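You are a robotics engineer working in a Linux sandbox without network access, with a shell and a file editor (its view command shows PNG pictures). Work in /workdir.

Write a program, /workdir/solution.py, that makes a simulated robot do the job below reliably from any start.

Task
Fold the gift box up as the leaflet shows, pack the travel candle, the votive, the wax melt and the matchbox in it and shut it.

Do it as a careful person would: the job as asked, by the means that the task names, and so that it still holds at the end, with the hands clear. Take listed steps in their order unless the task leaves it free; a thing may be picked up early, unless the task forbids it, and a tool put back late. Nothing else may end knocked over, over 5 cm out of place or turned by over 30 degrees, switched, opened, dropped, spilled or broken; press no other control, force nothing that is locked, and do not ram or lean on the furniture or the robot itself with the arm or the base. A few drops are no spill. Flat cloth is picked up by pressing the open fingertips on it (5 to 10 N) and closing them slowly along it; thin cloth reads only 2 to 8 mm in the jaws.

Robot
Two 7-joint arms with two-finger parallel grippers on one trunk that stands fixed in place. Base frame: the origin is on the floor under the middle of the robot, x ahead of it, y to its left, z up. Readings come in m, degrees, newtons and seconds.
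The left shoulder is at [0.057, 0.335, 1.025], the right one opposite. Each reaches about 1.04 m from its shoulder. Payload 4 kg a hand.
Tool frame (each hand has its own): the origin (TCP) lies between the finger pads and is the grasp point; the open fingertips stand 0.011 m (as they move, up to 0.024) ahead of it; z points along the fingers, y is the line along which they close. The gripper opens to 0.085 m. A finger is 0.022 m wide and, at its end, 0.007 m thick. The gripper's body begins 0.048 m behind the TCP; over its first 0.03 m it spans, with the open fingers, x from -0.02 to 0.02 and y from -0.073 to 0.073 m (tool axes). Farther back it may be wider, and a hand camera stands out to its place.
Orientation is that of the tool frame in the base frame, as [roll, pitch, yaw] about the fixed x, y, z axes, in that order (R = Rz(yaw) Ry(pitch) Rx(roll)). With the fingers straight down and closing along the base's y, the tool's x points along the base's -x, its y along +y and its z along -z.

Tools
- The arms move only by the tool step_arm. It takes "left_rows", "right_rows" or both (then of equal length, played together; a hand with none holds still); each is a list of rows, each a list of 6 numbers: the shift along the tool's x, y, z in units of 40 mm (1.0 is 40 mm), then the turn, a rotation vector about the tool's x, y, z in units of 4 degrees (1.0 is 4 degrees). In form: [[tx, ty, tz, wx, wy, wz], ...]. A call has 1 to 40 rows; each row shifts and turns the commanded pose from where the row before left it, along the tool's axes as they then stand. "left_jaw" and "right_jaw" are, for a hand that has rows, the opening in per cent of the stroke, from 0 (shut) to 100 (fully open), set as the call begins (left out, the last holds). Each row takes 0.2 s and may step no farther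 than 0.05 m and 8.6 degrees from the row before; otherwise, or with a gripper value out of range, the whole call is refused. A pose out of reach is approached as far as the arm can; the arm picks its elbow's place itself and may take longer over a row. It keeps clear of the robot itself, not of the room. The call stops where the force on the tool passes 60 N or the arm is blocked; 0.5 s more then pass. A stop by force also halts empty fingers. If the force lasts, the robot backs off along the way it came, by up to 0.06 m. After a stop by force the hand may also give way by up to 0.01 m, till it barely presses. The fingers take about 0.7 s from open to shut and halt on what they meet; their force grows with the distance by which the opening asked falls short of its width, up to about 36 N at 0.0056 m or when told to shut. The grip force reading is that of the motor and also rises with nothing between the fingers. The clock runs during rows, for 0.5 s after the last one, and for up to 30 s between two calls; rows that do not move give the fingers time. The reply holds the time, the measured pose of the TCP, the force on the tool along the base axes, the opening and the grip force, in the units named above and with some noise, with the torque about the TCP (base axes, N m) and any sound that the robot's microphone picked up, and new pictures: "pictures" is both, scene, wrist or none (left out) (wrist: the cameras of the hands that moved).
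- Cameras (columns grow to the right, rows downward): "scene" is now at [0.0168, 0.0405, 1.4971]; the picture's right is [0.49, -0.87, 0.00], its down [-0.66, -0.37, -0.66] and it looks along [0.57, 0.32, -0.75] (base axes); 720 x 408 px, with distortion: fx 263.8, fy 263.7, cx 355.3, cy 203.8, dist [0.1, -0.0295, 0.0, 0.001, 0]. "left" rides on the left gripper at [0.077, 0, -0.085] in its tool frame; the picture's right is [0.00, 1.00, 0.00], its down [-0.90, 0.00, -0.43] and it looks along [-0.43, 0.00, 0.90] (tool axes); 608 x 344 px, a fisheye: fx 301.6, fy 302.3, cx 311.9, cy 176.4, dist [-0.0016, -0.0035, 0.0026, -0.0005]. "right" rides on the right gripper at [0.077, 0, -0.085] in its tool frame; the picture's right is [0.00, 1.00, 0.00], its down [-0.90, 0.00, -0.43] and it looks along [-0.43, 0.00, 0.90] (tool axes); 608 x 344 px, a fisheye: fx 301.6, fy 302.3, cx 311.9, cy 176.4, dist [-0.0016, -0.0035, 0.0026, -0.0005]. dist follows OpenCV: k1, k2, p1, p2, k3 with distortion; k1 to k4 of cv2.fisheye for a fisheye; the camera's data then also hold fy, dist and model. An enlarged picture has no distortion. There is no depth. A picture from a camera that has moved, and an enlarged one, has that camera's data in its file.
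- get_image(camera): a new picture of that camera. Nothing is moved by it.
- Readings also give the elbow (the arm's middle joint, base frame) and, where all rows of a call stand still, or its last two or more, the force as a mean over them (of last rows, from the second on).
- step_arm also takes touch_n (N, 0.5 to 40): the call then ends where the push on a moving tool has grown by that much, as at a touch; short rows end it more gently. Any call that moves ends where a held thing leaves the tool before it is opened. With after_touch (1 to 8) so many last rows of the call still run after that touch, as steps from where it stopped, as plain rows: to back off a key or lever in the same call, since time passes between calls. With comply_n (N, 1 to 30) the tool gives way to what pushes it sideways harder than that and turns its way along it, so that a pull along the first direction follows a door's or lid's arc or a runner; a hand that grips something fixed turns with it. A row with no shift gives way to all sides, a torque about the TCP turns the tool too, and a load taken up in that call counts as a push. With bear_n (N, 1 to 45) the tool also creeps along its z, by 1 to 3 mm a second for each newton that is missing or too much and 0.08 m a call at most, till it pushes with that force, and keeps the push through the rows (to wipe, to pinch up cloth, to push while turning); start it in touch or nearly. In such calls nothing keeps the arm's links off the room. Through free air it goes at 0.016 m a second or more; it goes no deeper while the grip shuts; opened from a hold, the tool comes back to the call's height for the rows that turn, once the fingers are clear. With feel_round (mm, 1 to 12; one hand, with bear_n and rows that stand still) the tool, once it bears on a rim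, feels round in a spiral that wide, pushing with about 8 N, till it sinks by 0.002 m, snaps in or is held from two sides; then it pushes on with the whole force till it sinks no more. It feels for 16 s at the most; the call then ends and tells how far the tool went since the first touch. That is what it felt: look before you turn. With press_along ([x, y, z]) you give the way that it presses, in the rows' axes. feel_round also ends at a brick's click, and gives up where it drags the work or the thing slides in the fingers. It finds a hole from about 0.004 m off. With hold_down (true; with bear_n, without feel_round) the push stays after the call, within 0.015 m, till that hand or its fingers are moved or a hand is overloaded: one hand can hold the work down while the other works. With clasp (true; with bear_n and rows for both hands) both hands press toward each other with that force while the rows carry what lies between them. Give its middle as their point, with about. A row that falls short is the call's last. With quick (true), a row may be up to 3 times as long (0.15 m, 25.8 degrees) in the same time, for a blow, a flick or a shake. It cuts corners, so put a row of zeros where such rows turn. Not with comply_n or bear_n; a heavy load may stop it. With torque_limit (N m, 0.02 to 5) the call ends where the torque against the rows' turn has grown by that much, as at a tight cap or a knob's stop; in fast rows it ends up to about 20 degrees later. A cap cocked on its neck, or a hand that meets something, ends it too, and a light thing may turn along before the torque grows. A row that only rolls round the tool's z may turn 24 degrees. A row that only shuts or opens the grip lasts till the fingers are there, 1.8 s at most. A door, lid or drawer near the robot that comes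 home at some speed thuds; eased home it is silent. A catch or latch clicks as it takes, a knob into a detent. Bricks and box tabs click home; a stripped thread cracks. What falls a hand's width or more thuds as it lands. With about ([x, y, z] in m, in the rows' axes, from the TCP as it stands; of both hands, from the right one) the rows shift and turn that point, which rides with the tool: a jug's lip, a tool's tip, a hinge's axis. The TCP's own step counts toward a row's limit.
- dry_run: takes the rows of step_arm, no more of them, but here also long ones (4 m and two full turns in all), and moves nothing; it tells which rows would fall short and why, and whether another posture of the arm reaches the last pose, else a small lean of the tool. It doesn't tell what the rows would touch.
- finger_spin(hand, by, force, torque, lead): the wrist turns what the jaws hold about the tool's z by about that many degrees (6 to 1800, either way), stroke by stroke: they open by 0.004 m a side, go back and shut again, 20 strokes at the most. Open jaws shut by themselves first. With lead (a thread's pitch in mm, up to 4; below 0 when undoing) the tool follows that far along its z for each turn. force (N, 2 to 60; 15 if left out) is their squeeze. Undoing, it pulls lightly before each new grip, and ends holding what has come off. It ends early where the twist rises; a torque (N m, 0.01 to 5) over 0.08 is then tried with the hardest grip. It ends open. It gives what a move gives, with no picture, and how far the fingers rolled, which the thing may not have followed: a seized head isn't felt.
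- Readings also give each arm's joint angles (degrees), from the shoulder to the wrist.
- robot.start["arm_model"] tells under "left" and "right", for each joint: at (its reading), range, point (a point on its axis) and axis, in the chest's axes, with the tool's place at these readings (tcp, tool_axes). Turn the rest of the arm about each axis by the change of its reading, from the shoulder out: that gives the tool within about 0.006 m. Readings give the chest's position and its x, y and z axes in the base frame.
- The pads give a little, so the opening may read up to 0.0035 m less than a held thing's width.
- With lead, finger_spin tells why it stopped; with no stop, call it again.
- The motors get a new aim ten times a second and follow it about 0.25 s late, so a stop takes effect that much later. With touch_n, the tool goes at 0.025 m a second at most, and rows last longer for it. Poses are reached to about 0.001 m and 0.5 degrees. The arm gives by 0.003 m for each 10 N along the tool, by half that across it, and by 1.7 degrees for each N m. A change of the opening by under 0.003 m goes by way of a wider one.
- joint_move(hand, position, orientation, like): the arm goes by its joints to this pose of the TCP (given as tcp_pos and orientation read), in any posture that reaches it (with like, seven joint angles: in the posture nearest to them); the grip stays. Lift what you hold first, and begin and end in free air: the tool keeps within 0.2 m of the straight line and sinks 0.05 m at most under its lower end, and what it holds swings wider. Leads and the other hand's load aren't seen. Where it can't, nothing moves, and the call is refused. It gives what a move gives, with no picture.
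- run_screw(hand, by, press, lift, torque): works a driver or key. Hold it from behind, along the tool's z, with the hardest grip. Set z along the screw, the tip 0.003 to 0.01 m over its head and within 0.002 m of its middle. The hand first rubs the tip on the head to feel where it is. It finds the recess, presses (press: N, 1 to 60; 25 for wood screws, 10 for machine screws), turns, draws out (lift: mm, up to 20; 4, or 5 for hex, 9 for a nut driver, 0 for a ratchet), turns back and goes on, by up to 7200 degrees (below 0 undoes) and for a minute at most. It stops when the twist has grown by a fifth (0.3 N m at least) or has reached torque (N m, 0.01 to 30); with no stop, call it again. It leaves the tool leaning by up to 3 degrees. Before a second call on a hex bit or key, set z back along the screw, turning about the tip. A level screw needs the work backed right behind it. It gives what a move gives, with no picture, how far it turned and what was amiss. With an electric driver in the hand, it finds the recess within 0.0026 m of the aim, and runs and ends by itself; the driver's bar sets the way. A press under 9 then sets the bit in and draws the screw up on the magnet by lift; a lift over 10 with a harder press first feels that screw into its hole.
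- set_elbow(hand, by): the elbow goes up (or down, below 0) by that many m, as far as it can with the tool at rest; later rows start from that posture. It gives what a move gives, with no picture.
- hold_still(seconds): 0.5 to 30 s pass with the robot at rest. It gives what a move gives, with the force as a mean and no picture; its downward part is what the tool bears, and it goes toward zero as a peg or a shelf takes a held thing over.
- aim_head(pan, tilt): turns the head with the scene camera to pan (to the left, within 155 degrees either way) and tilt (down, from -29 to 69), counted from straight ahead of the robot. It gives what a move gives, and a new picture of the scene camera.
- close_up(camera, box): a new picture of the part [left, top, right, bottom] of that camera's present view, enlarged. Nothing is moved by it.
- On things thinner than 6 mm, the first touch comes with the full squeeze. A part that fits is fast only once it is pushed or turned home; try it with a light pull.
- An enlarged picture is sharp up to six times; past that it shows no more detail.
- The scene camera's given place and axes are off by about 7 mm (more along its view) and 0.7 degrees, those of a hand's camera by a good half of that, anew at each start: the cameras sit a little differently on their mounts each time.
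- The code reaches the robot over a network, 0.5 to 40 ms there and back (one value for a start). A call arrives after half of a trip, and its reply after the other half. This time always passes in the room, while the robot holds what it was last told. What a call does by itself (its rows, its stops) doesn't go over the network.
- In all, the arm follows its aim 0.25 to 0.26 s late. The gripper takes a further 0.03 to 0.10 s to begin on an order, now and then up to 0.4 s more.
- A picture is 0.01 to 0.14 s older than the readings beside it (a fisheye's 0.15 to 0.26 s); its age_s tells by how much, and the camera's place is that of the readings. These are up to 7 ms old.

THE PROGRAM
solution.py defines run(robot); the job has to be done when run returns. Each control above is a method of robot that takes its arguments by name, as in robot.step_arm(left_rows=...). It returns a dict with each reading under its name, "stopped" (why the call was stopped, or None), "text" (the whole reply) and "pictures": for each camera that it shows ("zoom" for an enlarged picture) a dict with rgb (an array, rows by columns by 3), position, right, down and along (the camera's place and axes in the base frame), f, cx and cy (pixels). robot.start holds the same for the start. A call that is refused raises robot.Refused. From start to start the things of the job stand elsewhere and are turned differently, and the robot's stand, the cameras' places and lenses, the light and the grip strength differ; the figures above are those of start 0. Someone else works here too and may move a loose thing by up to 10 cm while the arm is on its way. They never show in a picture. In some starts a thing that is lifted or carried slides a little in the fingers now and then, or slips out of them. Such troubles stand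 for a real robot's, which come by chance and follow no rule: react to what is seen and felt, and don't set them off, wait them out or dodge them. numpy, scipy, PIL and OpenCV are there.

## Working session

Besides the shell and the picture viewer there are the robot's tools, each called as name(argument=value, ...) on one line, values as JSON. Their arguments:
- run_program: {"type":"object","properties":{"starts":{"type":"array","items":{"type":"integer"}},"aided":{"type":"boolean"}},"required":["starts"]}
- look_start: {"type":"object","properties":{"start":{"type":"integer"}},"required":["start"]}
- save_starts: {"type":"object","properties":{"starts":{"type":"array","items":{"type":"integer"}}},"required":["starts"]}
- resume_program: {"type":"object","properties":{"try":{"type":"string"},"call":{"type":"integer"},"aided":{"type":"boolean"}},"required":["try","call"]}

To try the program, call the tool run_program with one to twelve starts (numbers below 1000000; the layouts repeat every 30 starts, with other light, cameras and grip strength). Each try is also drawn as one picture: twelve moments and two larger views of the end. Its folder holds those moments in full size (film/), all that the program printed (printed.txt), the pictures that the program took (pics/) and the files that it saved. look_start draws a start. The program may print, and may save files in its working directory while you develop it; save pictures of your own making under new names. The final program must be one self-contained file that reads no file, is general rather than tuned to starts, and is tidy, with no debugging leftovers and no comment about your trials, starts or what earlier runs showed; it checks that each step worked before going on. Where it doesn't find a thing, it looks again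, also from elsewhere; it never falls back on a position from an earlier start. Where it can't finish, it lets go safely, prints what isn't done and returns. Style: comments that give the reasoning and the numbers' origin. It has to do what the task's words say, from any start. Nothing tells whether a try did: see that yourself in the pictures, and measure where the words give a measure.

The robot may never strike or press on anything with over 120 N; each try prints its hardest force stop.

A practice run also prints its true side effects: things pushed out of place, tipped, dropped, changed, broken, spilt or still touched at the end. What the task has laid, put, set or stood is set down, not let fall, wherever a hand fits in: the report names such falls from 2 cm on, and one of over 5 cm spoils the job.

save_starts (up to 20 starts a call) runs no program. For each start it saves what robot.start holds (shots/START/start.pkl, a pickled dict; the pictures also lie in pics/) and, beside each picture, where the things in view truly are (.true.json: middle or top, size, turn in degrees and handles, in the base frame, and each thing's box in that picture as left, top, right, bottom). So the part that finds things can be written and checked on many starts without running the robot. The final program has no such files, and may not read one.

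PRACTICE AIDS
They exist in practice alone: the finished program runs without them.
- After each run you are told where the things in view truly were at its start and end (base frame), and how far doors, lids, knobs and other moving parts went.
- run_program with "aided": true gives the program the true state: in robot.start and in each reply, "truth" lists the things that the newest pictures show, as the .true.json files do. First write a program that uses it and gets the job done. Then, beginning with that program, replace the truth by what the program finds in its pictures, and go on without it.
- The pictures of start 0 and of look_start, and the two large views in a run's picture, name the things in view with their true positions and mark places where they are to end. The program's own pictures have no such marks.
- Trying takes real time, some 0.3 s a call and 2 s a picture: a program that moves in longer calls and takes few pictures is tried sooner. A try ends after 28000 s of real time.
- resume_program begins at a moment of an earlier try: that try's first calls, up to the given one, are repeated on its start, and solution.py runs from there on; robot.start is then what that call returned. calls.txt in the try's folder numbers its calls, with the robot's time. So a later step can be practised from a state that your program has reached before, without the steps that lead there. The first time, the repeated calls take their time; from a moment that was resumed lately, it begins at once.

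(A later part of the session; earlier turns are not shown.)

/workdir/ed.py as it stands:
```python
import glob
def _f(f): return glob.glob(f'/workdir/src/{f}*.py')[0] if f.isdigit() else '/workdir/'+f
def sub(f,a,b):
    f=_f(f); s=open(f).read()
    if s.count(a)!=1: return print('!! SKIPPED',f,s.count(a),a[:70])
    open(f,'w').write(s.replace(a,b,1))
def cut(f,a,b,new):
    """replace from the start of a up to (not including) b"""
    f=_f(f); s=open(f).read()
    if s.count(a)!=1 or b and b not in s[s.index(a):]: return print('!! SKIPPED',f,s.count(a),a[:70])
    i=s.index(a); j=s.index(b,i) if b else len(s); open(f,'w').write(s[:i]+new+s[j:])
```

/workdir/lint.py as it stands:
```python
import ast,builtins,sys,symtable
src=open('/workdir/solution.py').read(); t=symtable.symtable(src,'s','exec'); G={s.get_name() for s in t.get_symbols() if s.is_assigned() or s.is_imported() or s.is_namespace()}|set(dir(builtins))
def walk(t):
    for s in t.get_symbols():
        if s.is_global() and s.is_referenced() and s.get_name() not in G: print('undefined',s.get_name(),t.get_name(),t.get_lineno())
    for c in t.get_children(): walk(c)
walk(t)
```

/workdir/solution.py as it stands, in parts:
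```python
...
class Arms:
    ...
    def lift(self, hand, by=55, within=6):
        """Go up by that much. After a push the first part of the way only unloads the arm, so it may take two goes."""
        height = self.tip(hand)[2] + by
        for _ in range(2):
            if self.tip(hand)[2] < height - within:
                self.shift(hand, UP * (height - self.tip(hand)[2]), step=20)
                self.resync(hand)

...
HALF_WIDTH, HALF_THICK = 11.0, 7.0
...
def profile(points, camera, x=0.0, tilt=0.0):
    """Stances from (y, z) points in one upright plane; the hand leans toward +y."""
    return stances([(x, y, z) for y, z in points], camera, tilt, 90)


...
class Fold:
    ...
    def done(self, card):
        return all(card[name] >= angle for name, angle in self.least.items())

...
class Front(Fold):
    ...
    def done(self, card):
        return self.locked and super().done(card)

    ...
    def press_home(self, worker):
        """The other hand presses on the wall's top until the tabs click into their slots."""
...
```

```bash
cd /workdir; grep -n heard runs/078_start148/log.txt | head -30; ./L 148 6 | head -120
```

```text
52:[227 378s]     heard: click, click
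/workdir/runs/078_start148
[157 255s] STEP 6 fold_next fold the front wall over and lock it
[157 255s] stageplan 1.2s goal [475 -50 739.8 345] [12, 16, 16, 16, 8, 16, 16, 16]
[165 268s] pick wax melt left ([455.7, 120.6, 739.8], [-0.7, 0.4], [1.6, -5.8, 105] 42.2
[168 274s] set_down wax melt [350 110 739.8] high 0.7
[177 285s] pick matchbox right ([471.7, -248.6, 739.8], [-1.7, -2.4], [3.8, 4.6, 50.2] 53.1
[180 290s] set_down matchbox [470 -280 739.8] high 1.9
[185 296s] look2 0.99 at [411 -55 278] err [-1.2 3] -0.2 LS=82 LFE=94/91 LBE=87/91 RS=83 RFE=90 RBE=90
[194 308s] look2 0.96 at [477 -52 345] err [1.4 2.6] -0.3 LS=82 LFE=94/91 LBE=87/90 RS=86 RFE=90 RBE=90
[205 323s] hold 4.1s worker right cam (-90, 0 margin 13 holder [13.6 27.4 8.6] [15.1 32.8 75.1] [0.6 -0.4 21]
[217 355s] STOP stopped in row 4 (right hand: the held thing left the tool; the commanded pose is now the measured one
[227 378s] heard: click, click
[246 406s] look3 0.96 at [478 -53 345] err [0.7 3.2] 0.7 front=92/89 top=87/93 inner=92/86 LS=90 LFE=89 LBE=87/90 RS=90 RFE=89 RBE=89
[258 427s] hold 1.5s worker right cam (-90, 0 margin 13 holder [-1.6 26.7 8.5] [2.5 35.9 105.9] [-0.2 0.2 22.2]
[290 490s] look3 0.98 at [477 -57 346] err [0 3.8] 0.2 front=93/89 top=87/93 inner=92/86 LS=90 LFE=89 LBE=86/90 RS=91 RFE=89 RBE=87/91
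[303 512s] hold 1.8s worker right cam (-90, 0 margin 14 holder [0.4 26.3 8.5] [2 35.9 106.8] [-0.2 0.3 22.1]
[335 575s] look3 0.99 at [477 -59 347] err [-0.4 2.3] 0.4 front=91 top=87/93 inner=92/86 LS=90 LFE=89 LBE=86/90 RS=90 RFE=89 RBE=88/91
[348 597s] hold 1.6s worker right cam (-90, 0 margin 15 holder [16.4 24.7 8.5] [1.7 35.9 107] [0.2 -0.4 21]
[380 659s] look3 0.99 at [478 -62 347] err [-0.3 1.1] -0.2 front=89 top=87/93 inner=92/86 LS=88 LFE=89 LBE=86/90 RS=90 RFE=89 RBE=88
[380 659s] FAILED Failed('the card did not stay folded' fold_next:2243 < attempt:2249 < run:2376
```

```bash
cd /workdir; grep -n "class Front" -A170 src/60_folds.py
```

```text
257:class Front(Fold):
258-    """Raise the front wall, roll the inner wall over it, pinch the two together and press the tabs home."""
259-
260-    task = "fold the front wall over and lock it"
261-    result, least = {"front": 89, "top": 87, "inner": 92, **dict.fromkeys([*SIDES_UP, "left front ear", "right front ear"], 89)}, {"front": 75}
262-    mishaps = [{"front": 52, "top": 54, "inner": inner} for inner in (10, 30, 55)] + [{"front": 45, "top": 36, "inner": 8}, {}]
263-    opening = 34.0  # spread out, the two walls span 40 mm; in less than that the inner one can't spring up
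264-    # Places of the shut fingers' inner corner. The inner wall is lifted first and then pushed on, which
265-    # raises the front wall too. Pushed down into the box, it gets a crease that an open finger can bend.
266-    back_off = [(-133, 32), (-148, 20), (-148, 5)]
267-    roll = [(-132, 5), (-125, 15), (-114, 31), (-100, 44), (-88, 51), (-73, 56), (-58, 57), (-45, 54), (-40, 48), (-38, 42),
268-            (-30, 38), (-18, 36), (-19, 20), (-22, 4)]
269-    unroll = [(-20, 35), (-30, 72), (-118, 72)]
270-    # Places of the open hand's outer fingertip, and its lean away from the box. That finger raises the front
271-    # wall while the inner one turns the inner wall down. An open finger curls up at a few newtons on
272-    # its back; leaning so, both are loaded on their pads.
273-    straddle = [(-150, 55, 35), (-108, 33, 35), (-88, 28, 35), (-74, 25, 35), (-66, 23, 35), (-66, 21, 20), (-66, 16, 6)]
274-
275-    def __init__(self):
276-        self.locked = False
277-        points = [(-155, HOVER), (-160, 5), (-100, 50), (-30, 36), (-31, 10), (-129, HOVER)]
278-        # The hand rolls with its flat side and then turns a quarter, to close across the wall.
279-        self.ways = {(camera, spun): np.vstack([profile(points, camera), self.astride(spun), profile([(-53, 4)], spun), self.aside(spun)])
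280-                     for camera in (-90, 90) for spun in (camera + 90, camera - 90)}
281-        spots = [(x, y, THICK) for x, y in ((-18, 36), (0, 38), (18, 36))]
282-        self.holds = clear_of_card(pressing_stances(spots, (20, 28, 36)), [TRAY])
283-        # The presser lays its 22 mm edge across the wall's ridge; a corner would slide off it.
284-        self.presses = np.vstack([pressing_stances([(54 * sx, -57, WALL_HEIGHT)], (30, 36, 42), [lean], (lean - 90, lean + 90))
285-                                  for sx in (-1, 1) for lean in 90 - 90 * sx + vec(-30, -15, 0, 15, 30)])
286-
287-    def plan(self, planner, frame, caution=0.0):
288-        """These ways suit a wall that faces to the robot's left or right, within 35 degrees."""
289-        return super().plan(planner, frame, caution) if abs(wrap(2 * frame[3])) < 70 else (HOPELESS, None, None, None)
290-
291-    def done(self, card):
292-        return self.locked and super().done(card)
293-
294-    def astride(self, camera):
295-        return np.array([stance((0, *vec(y, z) + self.opening / 2 * toward(tilt)[:2]), camera, tilt, -90) for y, z, tilt in self.straddle])
296-
297-    @staticmethod
298-    def aside(camera, z=10):
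299-        """The pinch's last stance. It lies off the middle, toward the camera, to leave room for the presser."""
300-        return profile([(-EAR_HINGE, z)], camera, 28 * toward(camera)[0])
301-
302-    def work(self, worker):
303-        arms, hand, card = worker.arms, worker.hand, worker.scene.card
304-        camera, spun = worker.camera
305-
306-        def go(corners, **options):
307-            worker.go(profile(np.subtract(corners, (HALF_WIDTH, 0)), camera), **options)
308-
309-        if card["front"] + card["top"] + card["inner"] < 20:
310-            worker.lift_edge(vec(0, -102, 0, 180), 36.5, 10, 70, camera)
311-            go(self.back_off[:1], step=12)
312-        if card["front"] < 40:
313-            go(self.back_off[1:], step=12)
314-            worker.relax()
315-            go(self.roll, step=8)
316-        go(self.unroll if card["front"] < 40 else self.unroll[-1:], step=15)
317-        worker.relax()
318-        worker.go(self.astride(spun)[:1], self.opening)
319-        worker.go(self.astride(spun)[1:], step=5)
320-        # The wall's edge sticks to the pad until it hangs 50 degrees down, so the fingers narrow before they sink.
321-        # The tabs scrape over the floor. They jam there if the wall is pushed on its face, which also
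322-        # pushes it down; so the inner finger goes to the floor between them and pushes the cut edge.
323-        worker.go(profile([(-53, 13), (-52.5, 3)], spun), 28, step=3)
324-        arms.press(hand, 6, wait=3)
325-        worker.go(profile([(-56, 3)], spun), 20, step=3, wait=1)
326-        worker.go(profile([(-EAR_HINGE, 4)], spun), 5, step=2, wait=4)
327-        if arms.width(hand) < 16:  # the two walls and the ears between them are 10 mm thick
328-            worker.go(np.vstack([profile([(-EAR_HINGE, 10)], spun), self.aside(spun)]), 13, step=6)
329-            arms.grip(hand, 8)
330-            self.press_home(worker)
331-        arms.grip(hand, max(self.opening, arms.opening[hand]), wait=2)
332-        worker.go(self.aside(spun, HOVER + 10), step=20)
333-
334-    def press_home(self, worker):
335-        """The other hand presses on the wall's top until the tabs click into their slots."""
336-        arms, presser = worker.arms, worker.holder
337-        worker.release()
338-        planner = worker.scene.planner(worker.scene.card.changed(self.result))
339-        pose = worker.scene.planner().best_stance(presser, stances_placed(worker.frame(), self.presses), arms.spheres(worker.hand))[1]
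340-        planner.travel({presser: moved(pose, UP * 22)}, stay=[worker.hand])
341-        arms.touch(presser, -UP * 26)
342-        clicks = arms.clicks
343-        for force in (18, 32, 44):
344-            arms.press(presser, force, wait=6, hold_down=True)
345-        # Tabs that stand beside their slots, or are held up by the pinch, drop in as it is eased and renewed.
346-        for opening in (12, 3, 14, 3, 17, 3):
347-            if arms.clicks < clicks + 2:
348-                arms.grip(worker.hand, opening, wait=5)
349-        self.locked = arms.clicks > clicks
350-        arms.lift(presser, 40)
351-        if not self.locked:  # the walls will spring apart, and the box would hang in fingers that are only half open
352-            arms.grip(worker.hand, 70)
353-
354-
355-# A hand that leans back this far gets its fingertip behind the lid, with its knuckle just clear of it.
356-# It turns a knuckle to the lid: on its flat sides the lid's end would catch under the camera or the plug.
357-LID_TILT = 36.0
358-LID_MISHAPS = [{"back": back, "lid": lid} for back in range(0, 91, 15) for lid in range(0, 100, 8)]
359-
360-
361-def leaning_at(y, z, tilt=LID_TILT):
362-    """A stance that leans back from the box, by the place of the fingertips' front edge."""
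363-    tip = vec(y, z) + HALF_THICK * toward(-tilt)[:2]
364-    return stance((0, tip[0], max(tip[1], 1.5 + HALF_THICK * np.sin(np.radians(tilt)))), 0, tilt, 90)
365-
366-
367-def behind_lid(back, lid, distance, tilt=LID_TILT):
368-    """The leaning stance whose front edge is on the lid's outer face, that far from its hinge."""
369-    return leaning_at(*lid_point(back, lid, distance) + THICK / 2 * toward(back + lid - 90)[:2], tilt)
370-
371-
372-def behind_wall(*angles):
373-    """Leaning stances on the back wall's outer face, 7 mm from its top."""
374-    return [behind_lid(angle, 0, -7) for angle in angles]
375-
376-
377-def facing(camera, poses):
378-    return np.c_[np.array(poses)[:, :5], np.full(len(poses), camera)]
379-
380-
381-class Back(Fold):
382-    """Stand the lid up, carry the back wall up by friction on the lid's foot, and then push the wall itself.
383-
384-    The lid's crease is the weaker by a third, so a push far up the lid bends only that.
385-    """
386-
387-    result, least, mishaps = {"back": 44, "lid": 36}, {"back": 30, "lid": 0}, LID_MISHAPS
388-    wall = [leaning_at(125, 20), leaning_at(112, 0)] + behind_wall(22, 40, 55, 70, 84)
389-    away = behind_wall(70, 50) + [leaning_at(125, 20), leaning_at(170, 40), leaning_at(190, 110)]
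390-
391-    def __init__(self, task, length, state):
392-        self.task, self.length = task, length
393-        self.end, back = LID_HINGE + length, state.get("back", 2)
394-        # The fingertip stays near the lid's end until the lid is steeper than the hand, and then goes down it.
395-        self.rise = [leaning_at(self.end + 14, z) for z in (50, 0)] + [leaning_at(self.end - 22, 0)]
396-        self.rise += [behind_lid(back + 2, lid - back, length - short) for lid, short in ((17, 26), (32, 26), (47, 24), (62, 22), (77, 25))]
397-        self.rise += [behind_lid(back, lid - back, distance) for lid, distance in ((91, 80), (92, 22), (88, 12))]
398-        self.carry = [behind_lid(*place) for place in ((back, 86 - back, 10), (17, 80, 11), (30, 76, 12), (45, 70, 12), (56, 66, 12))]
399-        self.rise.append(moved(self.carry[0], EY * 2))
400-        self.ways = {(camera, spun): np.vstack([profile([(self.end + 16, HOVER), (self.end + 16, 5)], camera),
401-                                                facing(spun, [*self.rise[1::2], self.wall[-1], self.away[-1]])])
402-                     for camera in (-90, 90) for spun in (camera + 90, camera - 90)}
403-        # At the very end the lid may lean on the holding hand; its crease gives at about 1 N.
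404-        states = [{**state, "back": back, "lid": lid} for back, lid in ((2, 90), (30, 80), (50, 68), (70, 42))]
405-        spots = [(x, y, THICK) for x in (-25, 0, 25) for y in (-20, -6, 8)]
406-        self.holds = clear_of_card(pressing_stances(spots, (20, 28, 36)), states)
407-
408-    def work(self, worker):
409-        arms, hand, card = worker.arms, worker.hand, worker.scene.card
410-        camera, spun = worker.camera
411-        inward = toward(worker.frame()[3] - 90)
412-        if lid_point(card["back"], card["lid"], self.length)[1] < 22:
413-            worker.lift_edge(vec(0, 85, 0, 0), self.end - 85, 6, 45, camera)
414-            worker.go(profile([(self.end - 25, 100), (self.end + 5, 65), (self.end + 25, 45)], camera), step=15)
415-            worker.relax()
416-        worker.go(facing(spun, self.rise), step=14)
417-        arms.bear(hand, inward, 8, wait=5)
418-        felt = local(worker.frame(), arms.stance(hand)[:3]) - self.carry[0][:3]
419-        worker.go(facing(spun, [moved(pose, felt) for pose in self.carry[1:] + self.carry[2:3]]), step=4)
420-        worker.go(facing(spun, self.wall[:1]), step=8)
421-        worker.relax()
422-        worker.go(facing(spun, self.wall[1:]), step=6)
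423-        arms.bear(hand, inward, 12, wait=4)
424-        worker.go(facing(spun, self.away), step=14)
425-
426-
427-class LayBack(Fold):
```

```bash
cd /workdir; ./C 148 214 246; sed -n 1,140p src/60_folds.py
```

```text
214 fold_next:2232<work:1342                     L [503,-14,768] F[-1,2,29] w0 R [445,-171,836] F[0,-1,0] w0
215 fold_next:2232<work:1344                     L [503,-14,768] F[1,1,27] w0 R [441,-193,825] F[0,1,-1] w34
216 fold_next:2232<work:1345                     L [503,-14,768] F[2,1,28] w0 R [465,-98,783] F[0,0,3] w34
217 fold_next:2232<work:1349                     L [503,-14,768] F[1,2,29] w0 R [466,-98,778] F[1,0,0] w29
218 fold_next:2232<work:1349                     L [503,-14,768] F[1,3,29] w0 R [466,-98,768] F[2,1,2] w28
219 press:800<bear:795                           L [503,-14,768] F[1,2,28] w0 R [465,-99,766] F[0,2,4] w28
220 fold_next:2232<work:1351                     L [503,-14,768] F[0,2,28] w0 R [464,-101,767] F[0,3,4] w23
221 fold_next:2232<work:1352                     L [503,-14,768] F[1,1,29] w0 R [463,-107,767] F[0,3,4] w10
222 fold_next:2232<work:1354                     L [503,-14,768] F[1,2,28] w0 R [489,-115,772] F[-1,1,0] w13
223 work:1355<grip:786                           L [503,-14,768] F[0,2,29] w0 R [489,-115,772] F[2,2,-1] w10
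224 release:1096<lift:807                        L [499,-11,811] F[0,0,-1] w0 R [489,-115,772] F[0,0,1] w10
225 release:1096<lift:807                        L [498,-11,831] F[0,1,0] w0 R [489,-115,772] F[1,0,1] w10
226 press_home:1366<travel:981                   L [419,-3,977] F[0,0,-2] w0 R [489,-115,772] F[0,1,0] w9
227 press_home:1366<travel:981                   L [400,-91,821] F[0,0,1] w0 R [489,-115,772] F[0,0,0] w9
228 travel:984<level_elbow:815                   L [400,-91,822] F[-1,0,-1] w0 R [489,-115,772] F[0,0,1] w9
229 press_home:1367<touch:790                    L [400,-92,800] F[0,0,0] w0 R [489,-115,772] F[0,0,0] w9
230 press:800<bear:795                           L [400,-91,799] F[0,-1,18] w0 R [489,-115,772] F[0,0,1] w9
231 press:800<bear:795                           L [400,-90,798] F[1,-1,32] w0 R [489,-115,772] F[1,0,0] w9
232 press:800<bear:795                           L [400,-91,797] F[1,0,43] w0 R [489,-115,772] F[1,-1,0] w10
233 press_home:1374<grip:786                     L [399,-92,797] F[1,-2,42] w0 R [489,-115,772] F[0,0,0] w12
234 press_home:1374<grip:786                     L [400,-91,797] F[1,0,43] w0 R [489,-115,772] F[-2,-1,0] w9
235 press_home:1374<grip:786                     L [399,-92,797] F[1,-1,43] w0 R [489,-115,772] F[0,1,0] w15
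236 press_home:1374<grip:786                     L [399,-90,797] F[0,1,43] w0 R [489,-115,772] F[2,0,0] w9
237 press_home:1374<grip:786                     L [399,-92,797] F[1,-2,42] w0 R [489,-115,772] F[0,1,1] w17
238 press_home:1374<grip:786                     L [399,-90,797] F[1,0,43] w0 R [489,-115,772] F[-3,-2,2] w9
239 press_home:1376<lift:807                     L [394,-83,809] F[-1,0,-1] w0 R [490,-115,772] F[1,1,1] w9
240 press_home:1376<lift:807                     L [393,-83,839] F[-1,0,0] w0 R [490,-115,772] F[1,0,4] w9
241 press_home:1378<grip:786                     L [393,-83,839] F[-1,0,0] w0 R [490,-115,772] F[0,0,-1] w70
242 work:1357<grip:786                           L [393,-83,839] F[0,-1,0] w0 R [490,-115,772] F[0,0,0] w70
243 fold_next:2232<work:1358                     L [393,-83,839] F[0,0,0] w0 R [489,-116,834] F[1,1,0] w70
# ---------------------------------------------------------------------------------------------
# The folds as ways of the fingertips
# ---------------------------------------------------------------------------------------------
# A crease springs back by about half of its deepest bend, so a panel that is to stand upright is
# first laid right over. Shut fingers are 22 mm wide on their flat sides, and 14 mm thick at the
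# bevelled end. The flat side lifts a cut edge by friction; the bevel would press it down.

HALF_WIDTH, HALF_THICK = 11.0, 7.0
HOVER = 70.0  # the fingertips' height between steps, well over the 38 mm walls


def profile(points, camera, x=0.0, tilt=0.0):
    """Stances from (y, z) points in one upright plane; the hand leans toward +y."""
    return stances([(x, y, z) for y, z in points], camera, tilt, 90)


def pressing_stances(spots, tilts, leans=range(0, 360, 20), cameras=range(0, 360, 30)):
    """Stances in which the lowest corner or edge of the shut fingertips is on one of the spots."""
    poses = np.array([stance(*choice) for choice in itertools.product(spots, cameras, tilts, leans)])
    axes = tool_pose(poses, 0)[1]
    poses[:, :3] += (axes[:, :, :2] * (np.tanh(6 * axes[:, 2:, :2]) * (HALF_WIDTH, HALF_THICK))).sum(2)
    return poses


def clear_of_card(poses, states):
    """Those stances whose hand stays off the card's raised panels in all of these states."""
    points = np.vstack([Card(dict(state, x=0, y=0, z=0, yaw=0)).points() for state in states])
    tcp, axes = tool_pose(poses, 0)
    model = hand_spheres(0)
    centres = tcp[:, None] + model[:, :3] @ axes.transpose(0, 2, 1)
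    gaps = cKDTree(points[points[:, 2] > 8]).query(centres)[0] - model[:, 3]
    return poses[(gaps.min(1) > 4) & ((centres[:, :, 2] - model[:, 3])[:, FINGER_SPHERES:].min(1) > 20)]


SIDES_UP = {f"{side} side": 90 for side in SIDE_NAME.values()}
EARS_IN = {name: 90 for name in PANELS if name.endswith("ear")}
TRAY = {**SIDES_UP, **EARS_IN, "front": 90, "top": 87, "inner": 92}
FLAP_REST = 60  # the flap is left springy: only its rubbing on the front wall keeps the lid shut
LID_READY = {**TRAY, "flap": FLAP_REST, "left wing": 92, "right wing": 92}
LID_PANELS = ("back", "lid", "flap", "left wing", "right wing")


class Worker:
    """The hand that folds. Its ways are given in the fold's frame, which gives way together with the holding hand."""

    def __init__(self, scene, hand, frame, camera):
        self.scene, self.arms, self.hand, self.camera = scene, scene.arms, hand, camera
        self.holder = other(hand)
        self.origin, self.anchor, self.stand = frame, None, None

    def hold(self, pose, force):
        """Stand the holding hand on the card, and leave it pushing."""
        self.arms.go(self.holder, moved(pose, UP * 10), step=20)
        self.arms.touch(self.holder, -UP * 16)
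        self.arms.press(self.holder, force, wait=6, hold_down=True)
        self.anchor, self.stand = self.arms.tip(self.holder), pose

    def frame(self):
        if self.anchor is None:
            return self.origin
        return self.origin + np.r_[(self.arms.tip(self.holder) - self.anchor)[:2], 0, 0]

    def go(self, way, opening=None, **options):
        return self.arms.go(self.hand, stances_placed(self.frame(), way), opening, **options)

    def release(self):
        """Take the holding hand off the card."""
        if self.anchor is not None:
            self.origin, self.anchor = self.frame(), None
        self.arms.lift(self.holder, self.origin[2] + HOVER - self.arms.tip(self.holder)[2])

    def relax(self):
        self.arms.resync(self.hand)

    def lift_edge(self, hinge, length, push, top, camera):
        """Press against a flat panel's cut edge and take it along its arc, up to that angle.

        hinge is a frame whose y points out along the panel. The finger slides in on the table, as
        the edge is only 3 mm high. Where it stops tells the edge's place better than a picture does.
        """
        arms, hand = self.arms, self.hand
        inward = toward(self.frame()[3] + hinge[3] - 90)
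        self.go(stances(placed(hinge, [(0, length + HALF_WIDTH + 5, z) for z in (50, 6)]), camera), wait=1)
        arms.touch(hand, -UP * 12)
        arms.bear(hand, -UP, 2, inward * 5, step=1, wait=1)
        arms.bear(hand, inward, push, wait=6)
        error = length + HALF_WIDTH + 0.5 - local(hinge, local(self.frame(), arms.tip(hand)))[1]
        if abs(error) > 12:
            raise Blocked("the fingers missed the card's edge")
        self.origin = self.origin + np.r_[inward * error, 0]
        start = arms.stance(hand)
        arms.go(hand, [moved(start, inward * (length * (1 - np.cos(a)) + 1) + UP * length * np.sin(a))
                       for a in np.radians(np.arange(5, top + 1, 5))])


class Fold:
    """A step for two hands, in the box's frame.

    ways are the worker's whole ways, by the azimuth of its camera. holds are the stances from which
    the other hand can hold the card down. presses are that hand's second stances, if it needs any.
    result holds the angles that the step should leave, mishaps those that failures may leave, and
    least those that count as done.
    """

    opening = 0.0
    force = 28.0  # the holder's push; with the table's friction it outweighs the worker's 18 N
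    presses = None
    mishaps = [{}]

    def frame(self, card):
        return card.frame()

    def held(self, card):
        """The card as it lies once it is held down."""
        return card

    def low_points(self, height=10):
        """Where the working hand comes down below that height."""
        tcp, axes = tool_pose(sampled(next(iter(self.ways.values()))), 0)
        model = hand_spheres(0)
        centres = tcp[:, None] + model[:, :3] @ axes.transpose(0, 2, 1)
        return centres[centres[..., 2] - model[:, 3] < height]

    def done(self, card):
        return all(card[name] >= angle for name, angle in self.least.items())

    def plan(self, planner, frame, caution=0.0):
        """The margin, the worker, its camera's azimuth and the holder's stance that suit best.

        caution asks for more room between the arms.
        """
        best = (HOPELESS, None, None, None)
        sweeps = [(*planner.sweep(hand, stances_placed(frame, way), self.opening), hand, camera)
                  for hand in HANDS for camera, way in self.ways.items()]
        for margin, busy, hand, camera in sorted(sweeps, key=lambda sweep: -sweep[0]):
            if margin > best[0]:
                busy = busy + (0, 0, 0, caution)
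                beside, hold = planner.best_stance(other(hand), stances_placed(frame, self.holds), busy)
                margin = min(margin, beside + caution / 2)
            if margin > best[0] and self.presses is not None:
```

```bash
cd /workdir; ./L 124 6 | head -20; cat src/50_motion.py | sed -n 1,190p
```

```text
/workdir/runs/078_start124
[158 247s] STEP 6 fold_next fold the front wall over and lock it
[158 247s] stageplan 7.9s goal [500 150 739.8 195] [16, 16, 16, 16, 16, 16, 16, 16]
[165 266s] pick wax melt left ([545.4, 294.2, 739.8], [-1.4, -0.2], [0, 0, -150] 44.9
[168 271s] set_down wax melt [575 335 739.8] high 2.7
[177 283s] pick travel candle left ([422.1, 55.3, 739.8], [-0.1, 0.7], [5.2, 3 , -150] 47.7
[180 289s] set_down travel candle [305 110 739.8] high 2.5
[185 296s] look2 0.95 at [588 -28 303] err [-0.8 0.7] -0.5 LS=82 LFE=94/91 LBE=92 RS=81 RFE=90 RBE=88/91
[194 310s] look2 0.99 at [497 151 194] err [1.5 1.2] 0.6 LS=83 LFE=94/91 LBE=92 RS=84 RFE=90 RBE=88/91
[206 324s] hold 10.7s worker left cam (-90, -180 margin 16 holder [-4.3 29.5 8.9] [2.7 -35.6 -75.8] [0.2 -0.4 20.7]
[214 343s] STOP stopped in row 30 (left hand: the force on the tool passed its limit at 64 N (the readings are from after the stop; the commanded pose is now the me
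[219 346s] look3 0.93 at [497 148 194] err [0.6 0.3] 0.5 front=51 top=48/27 inner=2/23 LS=83 LFE=92 LBE=92 RS=86 RFE=91 RBE=88/91
[230 358s] hold 1.2s worker left cam (-90, -180 margin 3 holder [0.4 28.2 7.8] [2.9 -35.6 -45.6] [0.2 -0.7 19.8]
[234 369s] STOP stopped in row 4 (left hand: the held thing left the tool; the commanded pose is now the measured one
[235 370s] STOP stopped in row 3 (left hand: the held thing left the tool; the commanded pose is now the measured one
[248 399s] heard: click, click
[256 405s] look3 0.87 at [496 150 195] err [-2.3 1.9] 0.0 front=91 top=88/90 inner=92/89 LS=83/89 LFE=89 LBE=92 RS=89 RFE=89 RBE=88/91
[256 405s] STEP 7 fold_next raise the back wall
[266 419s] hold 0.7s worker right cam (-90, -180 margin 16 holder [-15.7 0.7 4.3] [5.4 19.7 15.3] [-0.7 -0.8 22.4]
[285 459s] look3 0.84 at [496 150 195] err [-2.4 0.7] 0.1 front=87 top=87/90 inner=92/89 back=42 lid=39 LS=84/89 LFE=89 LBE=92 RS=89 RFE=89 RBE=88/91
# ---------------------------------------------------------------------------------------------
# Moving the arms
# ---------------------------------------------------------------------------------------------

STROKE = 85.0
ROW_SHIFT, ROW_TURN, ROWS_PER_CALL = 40.0, 4.0, 40  # step_arm's units and its longest call
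# A row may go 50 mm and 8.6 degrees; a leaning hand's rows come out up to a sixth over their stances'.
FAST_STEP, FAST_TURN = 42.0, 7.2
AMPLE, HOPELESS = 16.0, -100.0  # margins beyond which more, or less, makes no difference


class Arms:
    """Sends ways of stances to the robot and keeps track of the poses that it aims at."""

    def __init__(self, robot):
        self.robot = robot
        self.reading = robot.start
        self.opening = {hand: min(self.width(hand), STROKE) for hand in HANDS}
        self.aim = {hand: self.measured(hand) for hand in HANDS}
        self.clicks = 0  # how many the microphone has picked up

    def measured(self, hand):
        axes = Rotation.from_euler("xyz", self.reading[f"{hand}_orientation"], degrees=True).as_matrix()
        return vec(*self.reading[f"{hand}_tcp_pos"]) * 1000, axes

    def width(self, hand):
        return self.reading[f"{hand}_gripper_width"] * 1000

    def force(self, hand):
        return vec(*self.reading.get(f"{hand}_mean force", self.reading[f"{hand}_wrist_force"]))

    def joints(self, hand):
        return vec(*self.reading[f"{hand}_joint angles"])

    def elbow(self, hand):
        return vec(*self.reading[f"{hand}_elbow"]) * 1000

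    def tip(self, hand):
        tcp, axes = self.measured(hand)
        return tcp + axes[:, 2] * tip_length(self.width(hand))

    def spheres(self, hand):
        tcp, axes = self.measured(hand)
        return arm_spheres(hand, tcp[None], axes[None], self.width(hand), self.elbow(hand)[None])[0]

    def stance(self, hand, opening=None):
        pose = stance_of(*self.aim[hand], self.opening[hand] if opening is None else opening)
        return unwound(hand, pose, self.joints(hand)[6])

    def resync(self, *hands):
        """Aim where the hands are. In free air this drops the offset that a push has left behind."""
        for hand in hands:
            self.aim[hand] = self.measured(hand)

    def move(self, ways, openings=None, step=30.0, wait=0, **options):
        """Play a list of stances for each hand given; True if a touch ended it early."""
        self.opening.update(openings or {})
        tracks = {}
        for hand, way in ways.items():
            way = np.vstack([self.stance(hand), way])
            way[1:, 5] += wrap(way[1, 5] - way[0, 5]) - (way[1, 5] - way[0, 5])
            tracks[hand] = subdivided(way, step_counts(way, step, FAST_TURN))
        count = max(map(len, tracks.values())) + wait
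        tracks = {hand: track[np.minimum(np.arange(count), len(track) - 1)] for hand, track in tracks.items()}
        arguments = {f"{hand}_jaw": 100 * width / STROKE for hand, width in (openings or {}).items()}
        for first in range(0, count, ROWS_PER_CALL):
            for hand, track in tracks.items():
                tcp, axes = tool_pose(track[first:first + ROWS_PER_CALL], self.opening[hand])
                back = np.concatenate([self.aim[hand][1][None], axes[:-1]]).transpose(0, 2, 1)
                shifts = (back @ np.diff(np.vstack([self.aim[hand][0], tcp]), axis=0)[:, :, None])[:, :, 0]
                turns = Rotation.from_matrix(back @ axes).as_rotvec(degrees=True)
                arguments[f"{hand}_rows"] = np.hstack([shifts / ROW_SHIFT, turns / ROW_TURN]).round(6).tolist()
                self.aim[hand] = (tcp[-1], axes[-1])
            self.reading = self.robot.step_arm(**arguments, **options)
            self.clicks += "".join(re.findall(r"heard:.*", self.reading["text"])).count("click")
            stopped = self.reading["stopped"] or ""
            if stopped or "out of reach" in self.reading["text"]:
                self.resync(*ways)
                if "touch_n" in options and "changed" in stopped:
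                    return True
                if "held thing left" not in stopped:
                    raise Blocked(stopped or "a pose was out of reach")
                # Card that was only pressed counts as held too. The way is clear either way, and
                # whoever carries a thing checks the grip at its end.
                row = min(first + int(re.search(r"row (\d+)", stopped).group(1)), count - 1)
                return self.move({hand: track[row:] for hand, track in tracks.items()}, step=step + 3, **options)
            if "bear_n" in options:  # a bearing tool creeps by itself, so only its reading tells where it is
                self.aim.update({hand: (self.measured(hand)[0], self.aim[hand][1]) for hand in ways})
        return False

    def go(self, hand, way, opening=None, **options):
        return self.move({hand: way}, None if opening is None else {hand: opening}, **options)

    def shift(self, hand, by, opening=None, **options):
        return self.go(hand, moved(self.stance(hand, opening), by), opening, **options)

    def grip(self, hand, opening, wait=3):
        self.shift(hand, 0 * UP, opening, wait=wait)

    def touch(self, hand, by, force=3):
        """Go slowly until something is felt; False if nothing was."""
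        return self.shift(hand, by, step=2, touch_n=force)

    def bear(self, hand, direction, force, by=0 * UP, **options):
        """Push that hard in a direction of the base frame."""
        along = (direction @ self.aim[hand][1]).tolist()
        self.shift(hand, by, bear_n=force, press_along=along, **options)

    def press(self, hand, force, **options):
        """Push straight down. A loaded arm swings out from its shoulder, so the tool is sent inward too."""
        along = 0.34 * toward(azimuth(SHOULDER * MIRROR[hand] - self.tip(hand))) - UP
        self.bear(hand, along / np.linalg.norm(along), force / np.linalg.norm(along), **options)

    def lift(self, hand, by=55, within=6):
        """Go up by that much. After a push the first part of the way only unloads the arm, so it may take two goes."""
        height = self.tip(hand)[2] + by
        for _ in range(2):
            if self.tip(hand)[2] < height - within:
                self.shift(hand, UP * (height - self.tip(hand)[2]), step=20)
                self.resync(hand)

    def level_elbow(self, hand, tolerance=90):
        """Bring the elbow back up if it has swung away from where the plans expect it."""
        tcp, axes = self.measured(hand)
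        expected = joint_angles(hand, tcp[None], axes[None])[1][0]
        if np.linalg.norm(expected - self.elbow(hand)) > tolerance:
            self.reading = self.robot.set_elbow(hand=hand, by=0.3)
            self.resync(hand)

    def take_planned_posture(self, hand):
        """Go by the joints to the posture that the plans expect. The robot counts the first joint the other way."""
        tcp, axes = self.measured(hand)
        like = joint_angles(hand, tcp[None], axes[None])[0][0] * (-1, 1, 1, 1, 1, 1, 1)
        self.reading = self.robot.joint_move(hand=hand, position=(tcp / 1000).tolist(), like=like.tolist(),
                                             orientation=list(self.reading[f"{hand}_orientation"]))
        self.resync(hand)


def way_through(poses, is_clear):
    """A way from the first stance to the second by any of the others. Legs are tested only when needed."""
    rows = np.maximum(cdist(poses[:, :3], poses[:, :3]) / FAST_STEP, cdist(poses[:, 3:], poses[:, 3:]) / FAST_TURN)
    cost = rows ** 2 + 0.1  # short legs between clear stances are the likeliest to be clear
    passed = set()
    for _ in range(150):
        before, path = dijkstra(cost, indices=1, return_predecessors=True)[1], [0]
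        while path[-1] > 1 or len(path) == 1:
            path.append(before[path[-1]])
        if path[-1] != 1:
            return None
        for leg in set(zip(path, path[1:])) - passed:
            if is_clear(poses[list(leg)]):
                passed.add(leg)
            else:
                cost[leg] = cost[leg[::-1]] = np.inf
        if passed.issuperset(zip(path, path[1:])):
            way = [0]
            while way[-1] != 1:
                way.append(next(i for i in path[::-1] if (way[-1], i) in passed or is_clear(poses[[way[-1], i]])))
            return poses[way]
    return None


class Planner:
    """Finds postures and ways that keep the arms off each other and off what is on the table."""

    def __init__(self, arms, table, points):
        self.arms, self.table = arms, table
        self.points = points
        self.tree = cKDTree(points)

    def including(self, *points):
        return Planner(self.arms, self.table, np.vstack([self.points, *points]))

    def room_gap(self, spheres):
        bulk = spheres[..., FINGER_SPHERES:, :]
        return np.minimum(point_gap(spheres, self.tree), (bulk[..., 2] - bulk[..., 3]).min(-1) - self.table)

    def clearance_test(self, hand, ends, opening, others, load):
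        """A test for stances: are they in reach and 10 mm from everything, or near an end of the way that isn't?"""
        def margins(poses):
            spare, spheres, joints = postures(hand, poses, opening)
            gaps = [spare + 16, joints[:, 5] - 14, self.room_gap(spheres), sphere_gap(spheres, others) - 8]
            if load is not None:
                gaps.append(self.tree.query(poses[:, None, :3] + load, distance_upper_bound=60)[0].min(1) + 6)
            return np.array(gaps)

        def test(poses):
            needed = (at_ends[:, None] + 0.15 * cdist(poses[:, :3], ends[:, :3])).min(2)
            return (margins(poses) >= np.minimum(needed, 12) - 2).all(0)
```

```bash
cd /workdir; ./C 124 204 219; grep -c "heard: click" runs/07[68]_start*/log.txt; grep -h "heard" runs/07[68]_start*/log.txt | sed 's/.*heard/heard/' | sort | uniq -c; cat src/90_job.py
```

```text
204 hold:1080<touch:790                          L [459,303,834] F[-1,0,-1] w0 R [509,108,769] F[0,0,0] w0
205 press:800<bear:795                           L [459,303,834] F[0,0,0] w0 R [509,108,768] F[0,-1,29] w0
207 work:1336<lift_edge:1109                     L [458,300,770] F[0,0,0] w0 R [509,108,768] F[0,-1,29] w0
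208 lift_edge:1110<touch:790                     L [458,300,764] F[0,0,0] w0 R [509,108,768] F[-1,-1,29] w0
209 lift_edge:1111<bear:795                      L [458,296,764] F[1,1,3] w0 R [509,108,768] F[-1,-2,29] w0
210 lift_edge:1112<bear:795                      L [459,294,764] F[-3,10,4] w0 R [509,108,768] F[-1,0,30] w0
211 work:1336<lift_edge:1118                     L [465,266,797] F[0,4,2] w0 R [509,107,768] F[-1,-3,29] w0
212 fold_next:2232<work:1337                     L [462,282,795] F[-1,1,0] w0 R [509,107,768] F[-1,-2,31] w0
213 fold_next:2232<work:1339                     L [458,296,767] F[0,0,1] w0 R [509,107,768] F[-1,-2,29] w0
214 fold_next:2232<work:1341                     L [491,175,800] F[-1,0,4] w0 R [509,107,768] F[-1,-1,4] w0
215 withdraw:2269<lift:807                       L [491,178,893] F[0,0,0] w0 R [510,107,768] F[-2,-1,4] w0
216 withdraw:2269<lift:807                       L [491,179,893] F[0,1,0] w0 R [510,108,888] F[0,0,0] w0
runs/076_start100/log.txt:1
runs/076_start101/log.txt:1
runs/076_start103/log.txt:1
runs/076_start104/log.txt:1
runs/076_start106/log.txt:1
runs/076_start107/log.txt:1
runs/076_start112/log.txt:1
runs/076_start113/log.txt:1
runs/076_start116/log.txt:1
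runs/076_start117/log.txt:0
runs/076_start119/log.txt:1
runs/076_start98/log.txt:1
runs/078_start120/log.txt:1
runs/078_start121/log.txt:1
runs/078_start122/log.txt:1
runs/078_start123/log.txt:1
runs/078_start124/log.txt:1
runs/078_start125/log.txt:1
runs/078_start127/log.txt:1
runs/078_start129/log.txt:1
runs/078_start139/log.txt:1
runs/078_start141/log.txt:1
runs/078_start142/log.txt:1
runs/078_start148/log.txt:1
     23 heard: click, click
      1 heard: thud, thud
# ---------------------------------------------------------------------------------------------
# The job
# ---------------------------------------------------------------------------------------------

class Job:
    def __init__(self, robot):
        self.arms = Arms(robot)
        self.scene = Scene(robot, self.arms)
        self.handler, self.stager = Handler(self.scene), None
        # In the leaflet's order.
        self.folds = [side_crease(1), side_crease(-1), Ears(1), Ears(-1), Front(),
                      Back("raise the back wall", FLAP_EDGE - LID_HINGE, TRAY), LayBack(), flap_crease(), wing_crease(1), wing_crease(-1),
                      Back("stand the lid up again", FLAP_HINGE - LID_HINGE, {**LID_READY, "back": 9}), Shut()]

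    def steps(self):
        return [self.find_things, self.prepare] + [self.fold_next] * (len(self.folds) - 1) + [self.pack_next] * len(SLOTS) + [self.fold_next]

    def left_to_do(self):
        folds = [fold.task for fold in self.folds]
        return folds[:-1] + [f"pack the {name}" for name in SLOTS if name not in self.scene.packed] + folds[-1:]

    def find_things(self):
        """A first look and touch correct the scene camera; the second look then maps the table truly."""
        scene = self.scene
        scene.survey()
        scene.calibrate(min(HANDS, key=lambda hand: np.linalg.norm(scene.card.frame()[:3] - SHOULDER * MIRROR[hand])))
        scene.survey()
        self.stager = Stager(scene, self.handler)

    def prepare(self):
        self.choose_side()
        self.stager.stage(self.folds)
        self.scene.calibrate(other(self.scene.calibrated[0]))

    def choose_side(self):
        """Of a left and a right fold, the one that is in better reach comes first."""
        pair = self.folds[:2]
        if len({fold.task.replace("left", "right") for fold in pair}) == 1:
            self.folds[:2] = sorted(pair, key=lambda fold: -min(self.stager.margin(self.scene.card.frame(), fold), GOOD_MARGIN))

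    def pack_next(self):
        if not self.scene.packed:
            self.stager.stage(self.folds)
        self.handler.pack(next(name for name in SLOTS if name not in self.scene.packed))

    def take_hold(self, fold, caution):
        """Hold the card down for a fold, with the working hand over its start."""
        scene, arms = self.scene, self.arms
        for attempt in range(5):
            self.stager.stage(self.folds)
            planned = fold.frame(scene.card)
            _, hand, camera, hold = fold.plan(scene.planner(), planned, caution)
            if hand is None:
                break
            holder, over = other(hand), np.r_[hold[:2], planned[2] + HOVER, hold[3:]]
            scene.planner(scene.card).travel({holder: over, hand: stances_placed(planned, fold.ways[camera][0])}, dict.fromkeys(HANDS, 0))
            for each in HANDS:
                arms.level_elbow(each, 25)
            scene.sure_look()
            frame = fold.frame(scene.card)
            if max(np.linalg.norm(frame[:2] - planned[:2]), np.linalg.norm(arms.tip(holder) - over[:3])) > 12 or abs(wrap(frame[3] - planned[3])) > 6:
                continue
            hold = stances_placed(vec(*frame[:3], frame[3] - planned[3]), moved(hold, -planned[:3]))
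            worker, before = Worker(scene, hand, frame, camera), scene.card
            arms.go(holder, moved(hold, UP * 45), step=20)
            worker.hold(hold, fold.force)
            # A last look tells whether the box was moved meanwhile. One camera alone may err by 5 mm.
            scene.card = fold.held(before)
            share = scene.look([hand]) if attempt < 3 else 1
            if share > 0.4 and (share < 0.7 or np.linalg.norm(fold.frame(scene.card)[:2] - frame[:2]) < 12):
                scene.card = before
                return worker
            worker.release()
            scene.card = scene.card.changed({"base": 0}) if share > 0.4 else before
        raise Failed("the arms can't both reach the box")

    def fold_next(self):
        self.choose_side()
        scene, fold = self.scene, self.folds[0]
        trouble, caution = "the card did not stay folded", 0.0
        for _ in range(4):
            worker = self.take_hold(fold, caution)
            try:
                fold.work(worker)
                worker.relax()
                worker.release()
            except Blocked as stop:
                trouble = stop
                self.withdraw()
                caution += 15
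            scene.sure_look(fold)
            if fold.done(scene.card):
                del self.folds[0]
                return
        raise Failed(trouble)

    def attempt(self, step):
        """Do a step. If an arm is stopped on the way, see where everything is and begin the step again."""
        for tries_left in (2, 1, 0):
            try:
                return step()
            except (Blocked, self.arms.robot.Refused):
                if not tries_left or self.stager is None:
                    raise
            self.withdraw()
            self.scene.sure_look()
            for name in SLOTS.keys() - self.scene.things.keys() - self.scene.packed.keys():
                self.handler.find_again(name, HANDS[0])

    def withdraw(self):
        """Set down whatever is held, let go and take both hands up."""
        arms = self.arms
        for hand in HANDS * 2:  # one arm may have to wait until the other is out of its way
            try:
                arms.resync(hand)
                if arms.width(hand) > max(arms.opening[hand] + 2, 25):
                    arms.touch(hand, -UP * 200)
                if arms.width(hand) > THICK / 2 and (arms.width(hand) > arms.opening[hand] + 1 or arms.opening[hand] < 12):
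                    arms.grip(hand, min(arms.width(hand) + 14, STROKE))
                if self.scene.card:
                    arms.lift(hand, self.scene.card["z"] + 130 - arms.tip(hand)[2])
            except (Failed, arms.robot.Refused) as trouble:
                print(f"The {hand} hand could not withdraw: {trouble}")


def run(robot):
    job = Job(robot)
    try:
        for step in job.steps():
            job.attempt(step)
    except (Failed, robot.Refused) as trouble:
        print(f"Stopped: {trouble}. Not done: {'; '.join(job.left_to_do())}.")
    job.withdraw()
```

```bash
cd /workdir; python3 - <<'E'
from ed import *
sub('60','''        self.locked = False
        points =''','''        self.clicks = self.presses_done = 0
        points =''')
sub('60','''    def done(self, card):
        return self.locked and super().done(card)
''','''    def done(self, card):
        """Friction can hold the walls up for a while without the tabs. A wall that didn't click is pressed twice."""
        return (self.clicks > 0 or self.presses_done > 1) and super().done(card)
''')
sub('60','''        camera, spun = worker.camera

        def go(corners, **options):
            worker.go(profile(np.subtract(corners, (HALF_WIDTH, 0)), camera), **options)

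        if card["front"] + card["top"]''','''        camera, spun = worker.camera
        earlier_clicks = arms.clicks - self.clicks

        def go(corners, **options):
            worker.go(profile(np.subtract(corners, (HALF_WIDTH, 0)), camera), **options)

        if card["front"] + card["top"]''')
sub('60','''            self.press_home(worker)
''','''            self.press_home(worker, earlier_clicks)
''')
sub('60','''    def press_home(self, worker):
        """The other hand presses on the wall's top until the tabs click into their slots."""''','''    def press_home(self, worker, earlier_clicks):
        """The other hand presses on the wall's top until the two tabs have clicked into their slots."""''')
sub('60','''        clicks = arms.clicks
        for force''','''        for force''')
sub('60','''            if arms.clicks < clicks + 2:''','''            if arms.clicks < earlier_clicks + 2:''')
sub('60','''        self.locked = arms.clicks > clicks
        arms.lift(presser, 40)
        if not self.locked:  #''','''        self.clicks, self.presses_done = arms.clicks - earlier_clicks, self.presses_done + 1
        arms.lift(presser, 40)
        if not self.clicks:  #''')
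E
grep -n "locked" src/*.py dev.py; ./B final=1; python3 lint.py; wc solution.py; grep -n -i "truth\|pickle\|open(\|debug\|start [0-9]\|trial\|earlier run" solution.py; sed -n 1,60p solution.py
```

```text
src/10_geometry.py:27:class Blocked(Failed):
src/40_vision.py:57:        self.blocked = self.discs(blockers + [0, 0, 0, 3])
src/40_vision.py:58:        self.hidden = (self.blocked | ~closed(self.labels != LABEL["dark"], 9)) & ~self.pink
src/40_vision.py:222:        grey = (view.labels == LABEL["grey"]) & (view.light > 0.55) & ~view.blocked
src/40_vision.py:274:        taken = self.opened(self.flat(~view.blocked) & ~clear & self.top, 15)
src/50_motion.py:82:                    raise Blocked(stopped or "a pose was out of reach")
src/50_motion.py:285:            raise Blocked("found no free way for the arms")
src/60_folds.py:89:            raise Blocked("the fingers missed the card's edge")
src/90_job.py:87:            except Blocked as stop:
src/90_job.py:102:            except (Blocked, self.arms.robot.Refused):
  2282  14642 120710 solution.py
493:    trials = [card] + [card.changed({name: value}) for value in values]
494:    return max(trials, key=lambda trial: agreement(trial, views) - reluctance * abs(trial[name] - card[name]))
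551:        trials = [Card(dict(zip("xyz", middle - toward(yaw + 90) * offset), z=table, yaw=yaw))
553:        rough = max(trials, key=lambda card: agreement(card, [view]))
1668:    def refound(self, views, trial=None):
1670:        trial = trial or self.card
1671:        card, share, _ = fitted(trial, views, dict(x=15, y=15, yaw=5))
1676:                trial = scanned(trial, views, name, trial[name] + np.arange(-reach, reach + 1, step) * scale, 0)
1677:        trial, trial_share, _ = fitted(trial, views, dict(x=15, y=15, yaw=8))
1678:        return trial if trial_share > share + 0.15 else card
1689:            trials = [self.refitted(self.refound(views, trial), views, fold) for trial in (self.card, card)]
1690:            card, share = max((card, share), *trials, key=lambda fit: fit[1])
2042:        for trial in range(40):
2043:            aside = np.r_[random.normal(0, 45, 2), 0] * (trial > 2)
2044:            shares = ((0, 1), (0, 0), (1, 1))[trial] if trial < 3 else np.sort(random.uniform(-0.2, 1.2, 2)).clip(0, 1)
"""Fold the gift box as its leaflet shows, pack the four things in it and shut it.

Lengths are in mm, angles in degrees and forces in N; the robot's metres are converted where they
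come in. One hand holds the card down while the other, with shut fingers, folds it. A model of the
card is fitted to the pictures before and after every fold, and a model of the arms picks the hand
and the postures that reach the work without touching anything else.
"""
import itertools
import re

import cv2
import numpy as np
from scipy import ndimage
from scipy.sparse.csgraph import dijkstra
from scipy.spatial import cKDTree
from scipy.spatial.distance import cdist
from scipy.spatial.transform import Rotation

HANDS = ("left", "right")
EX, EY, UP = np.eye(3)


class Failed(Exception):
    """A step that could not be done."""


class Blocked(Failed):
    """A move that the robot stopped, or could not finish."""


# ---------------------------------------------------------------------------------------------
# Geometry
# ---------------------------------------------------------------------------------------------

def vec(*values):
    return np.array(values, float)


def wrap(angle):
    return (angle + 180) % 360 - 180


def other(hand):
    return HANDS[hand == "left"]


def azimuth(v):
    return np.degrees(np.arctan2(v[..., 1], v[..., 0]))


def toward(angle):
    """The level unit vector with this azimuth."""
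    a = np.radians(angle)
    return np.stack([np.cos(a), np.sin(a), 0 * a], -1)


def turn(rotation_vector):
    return Rotation.from_rotvec(np.radians(rotation_vector)).as_matrix()
```

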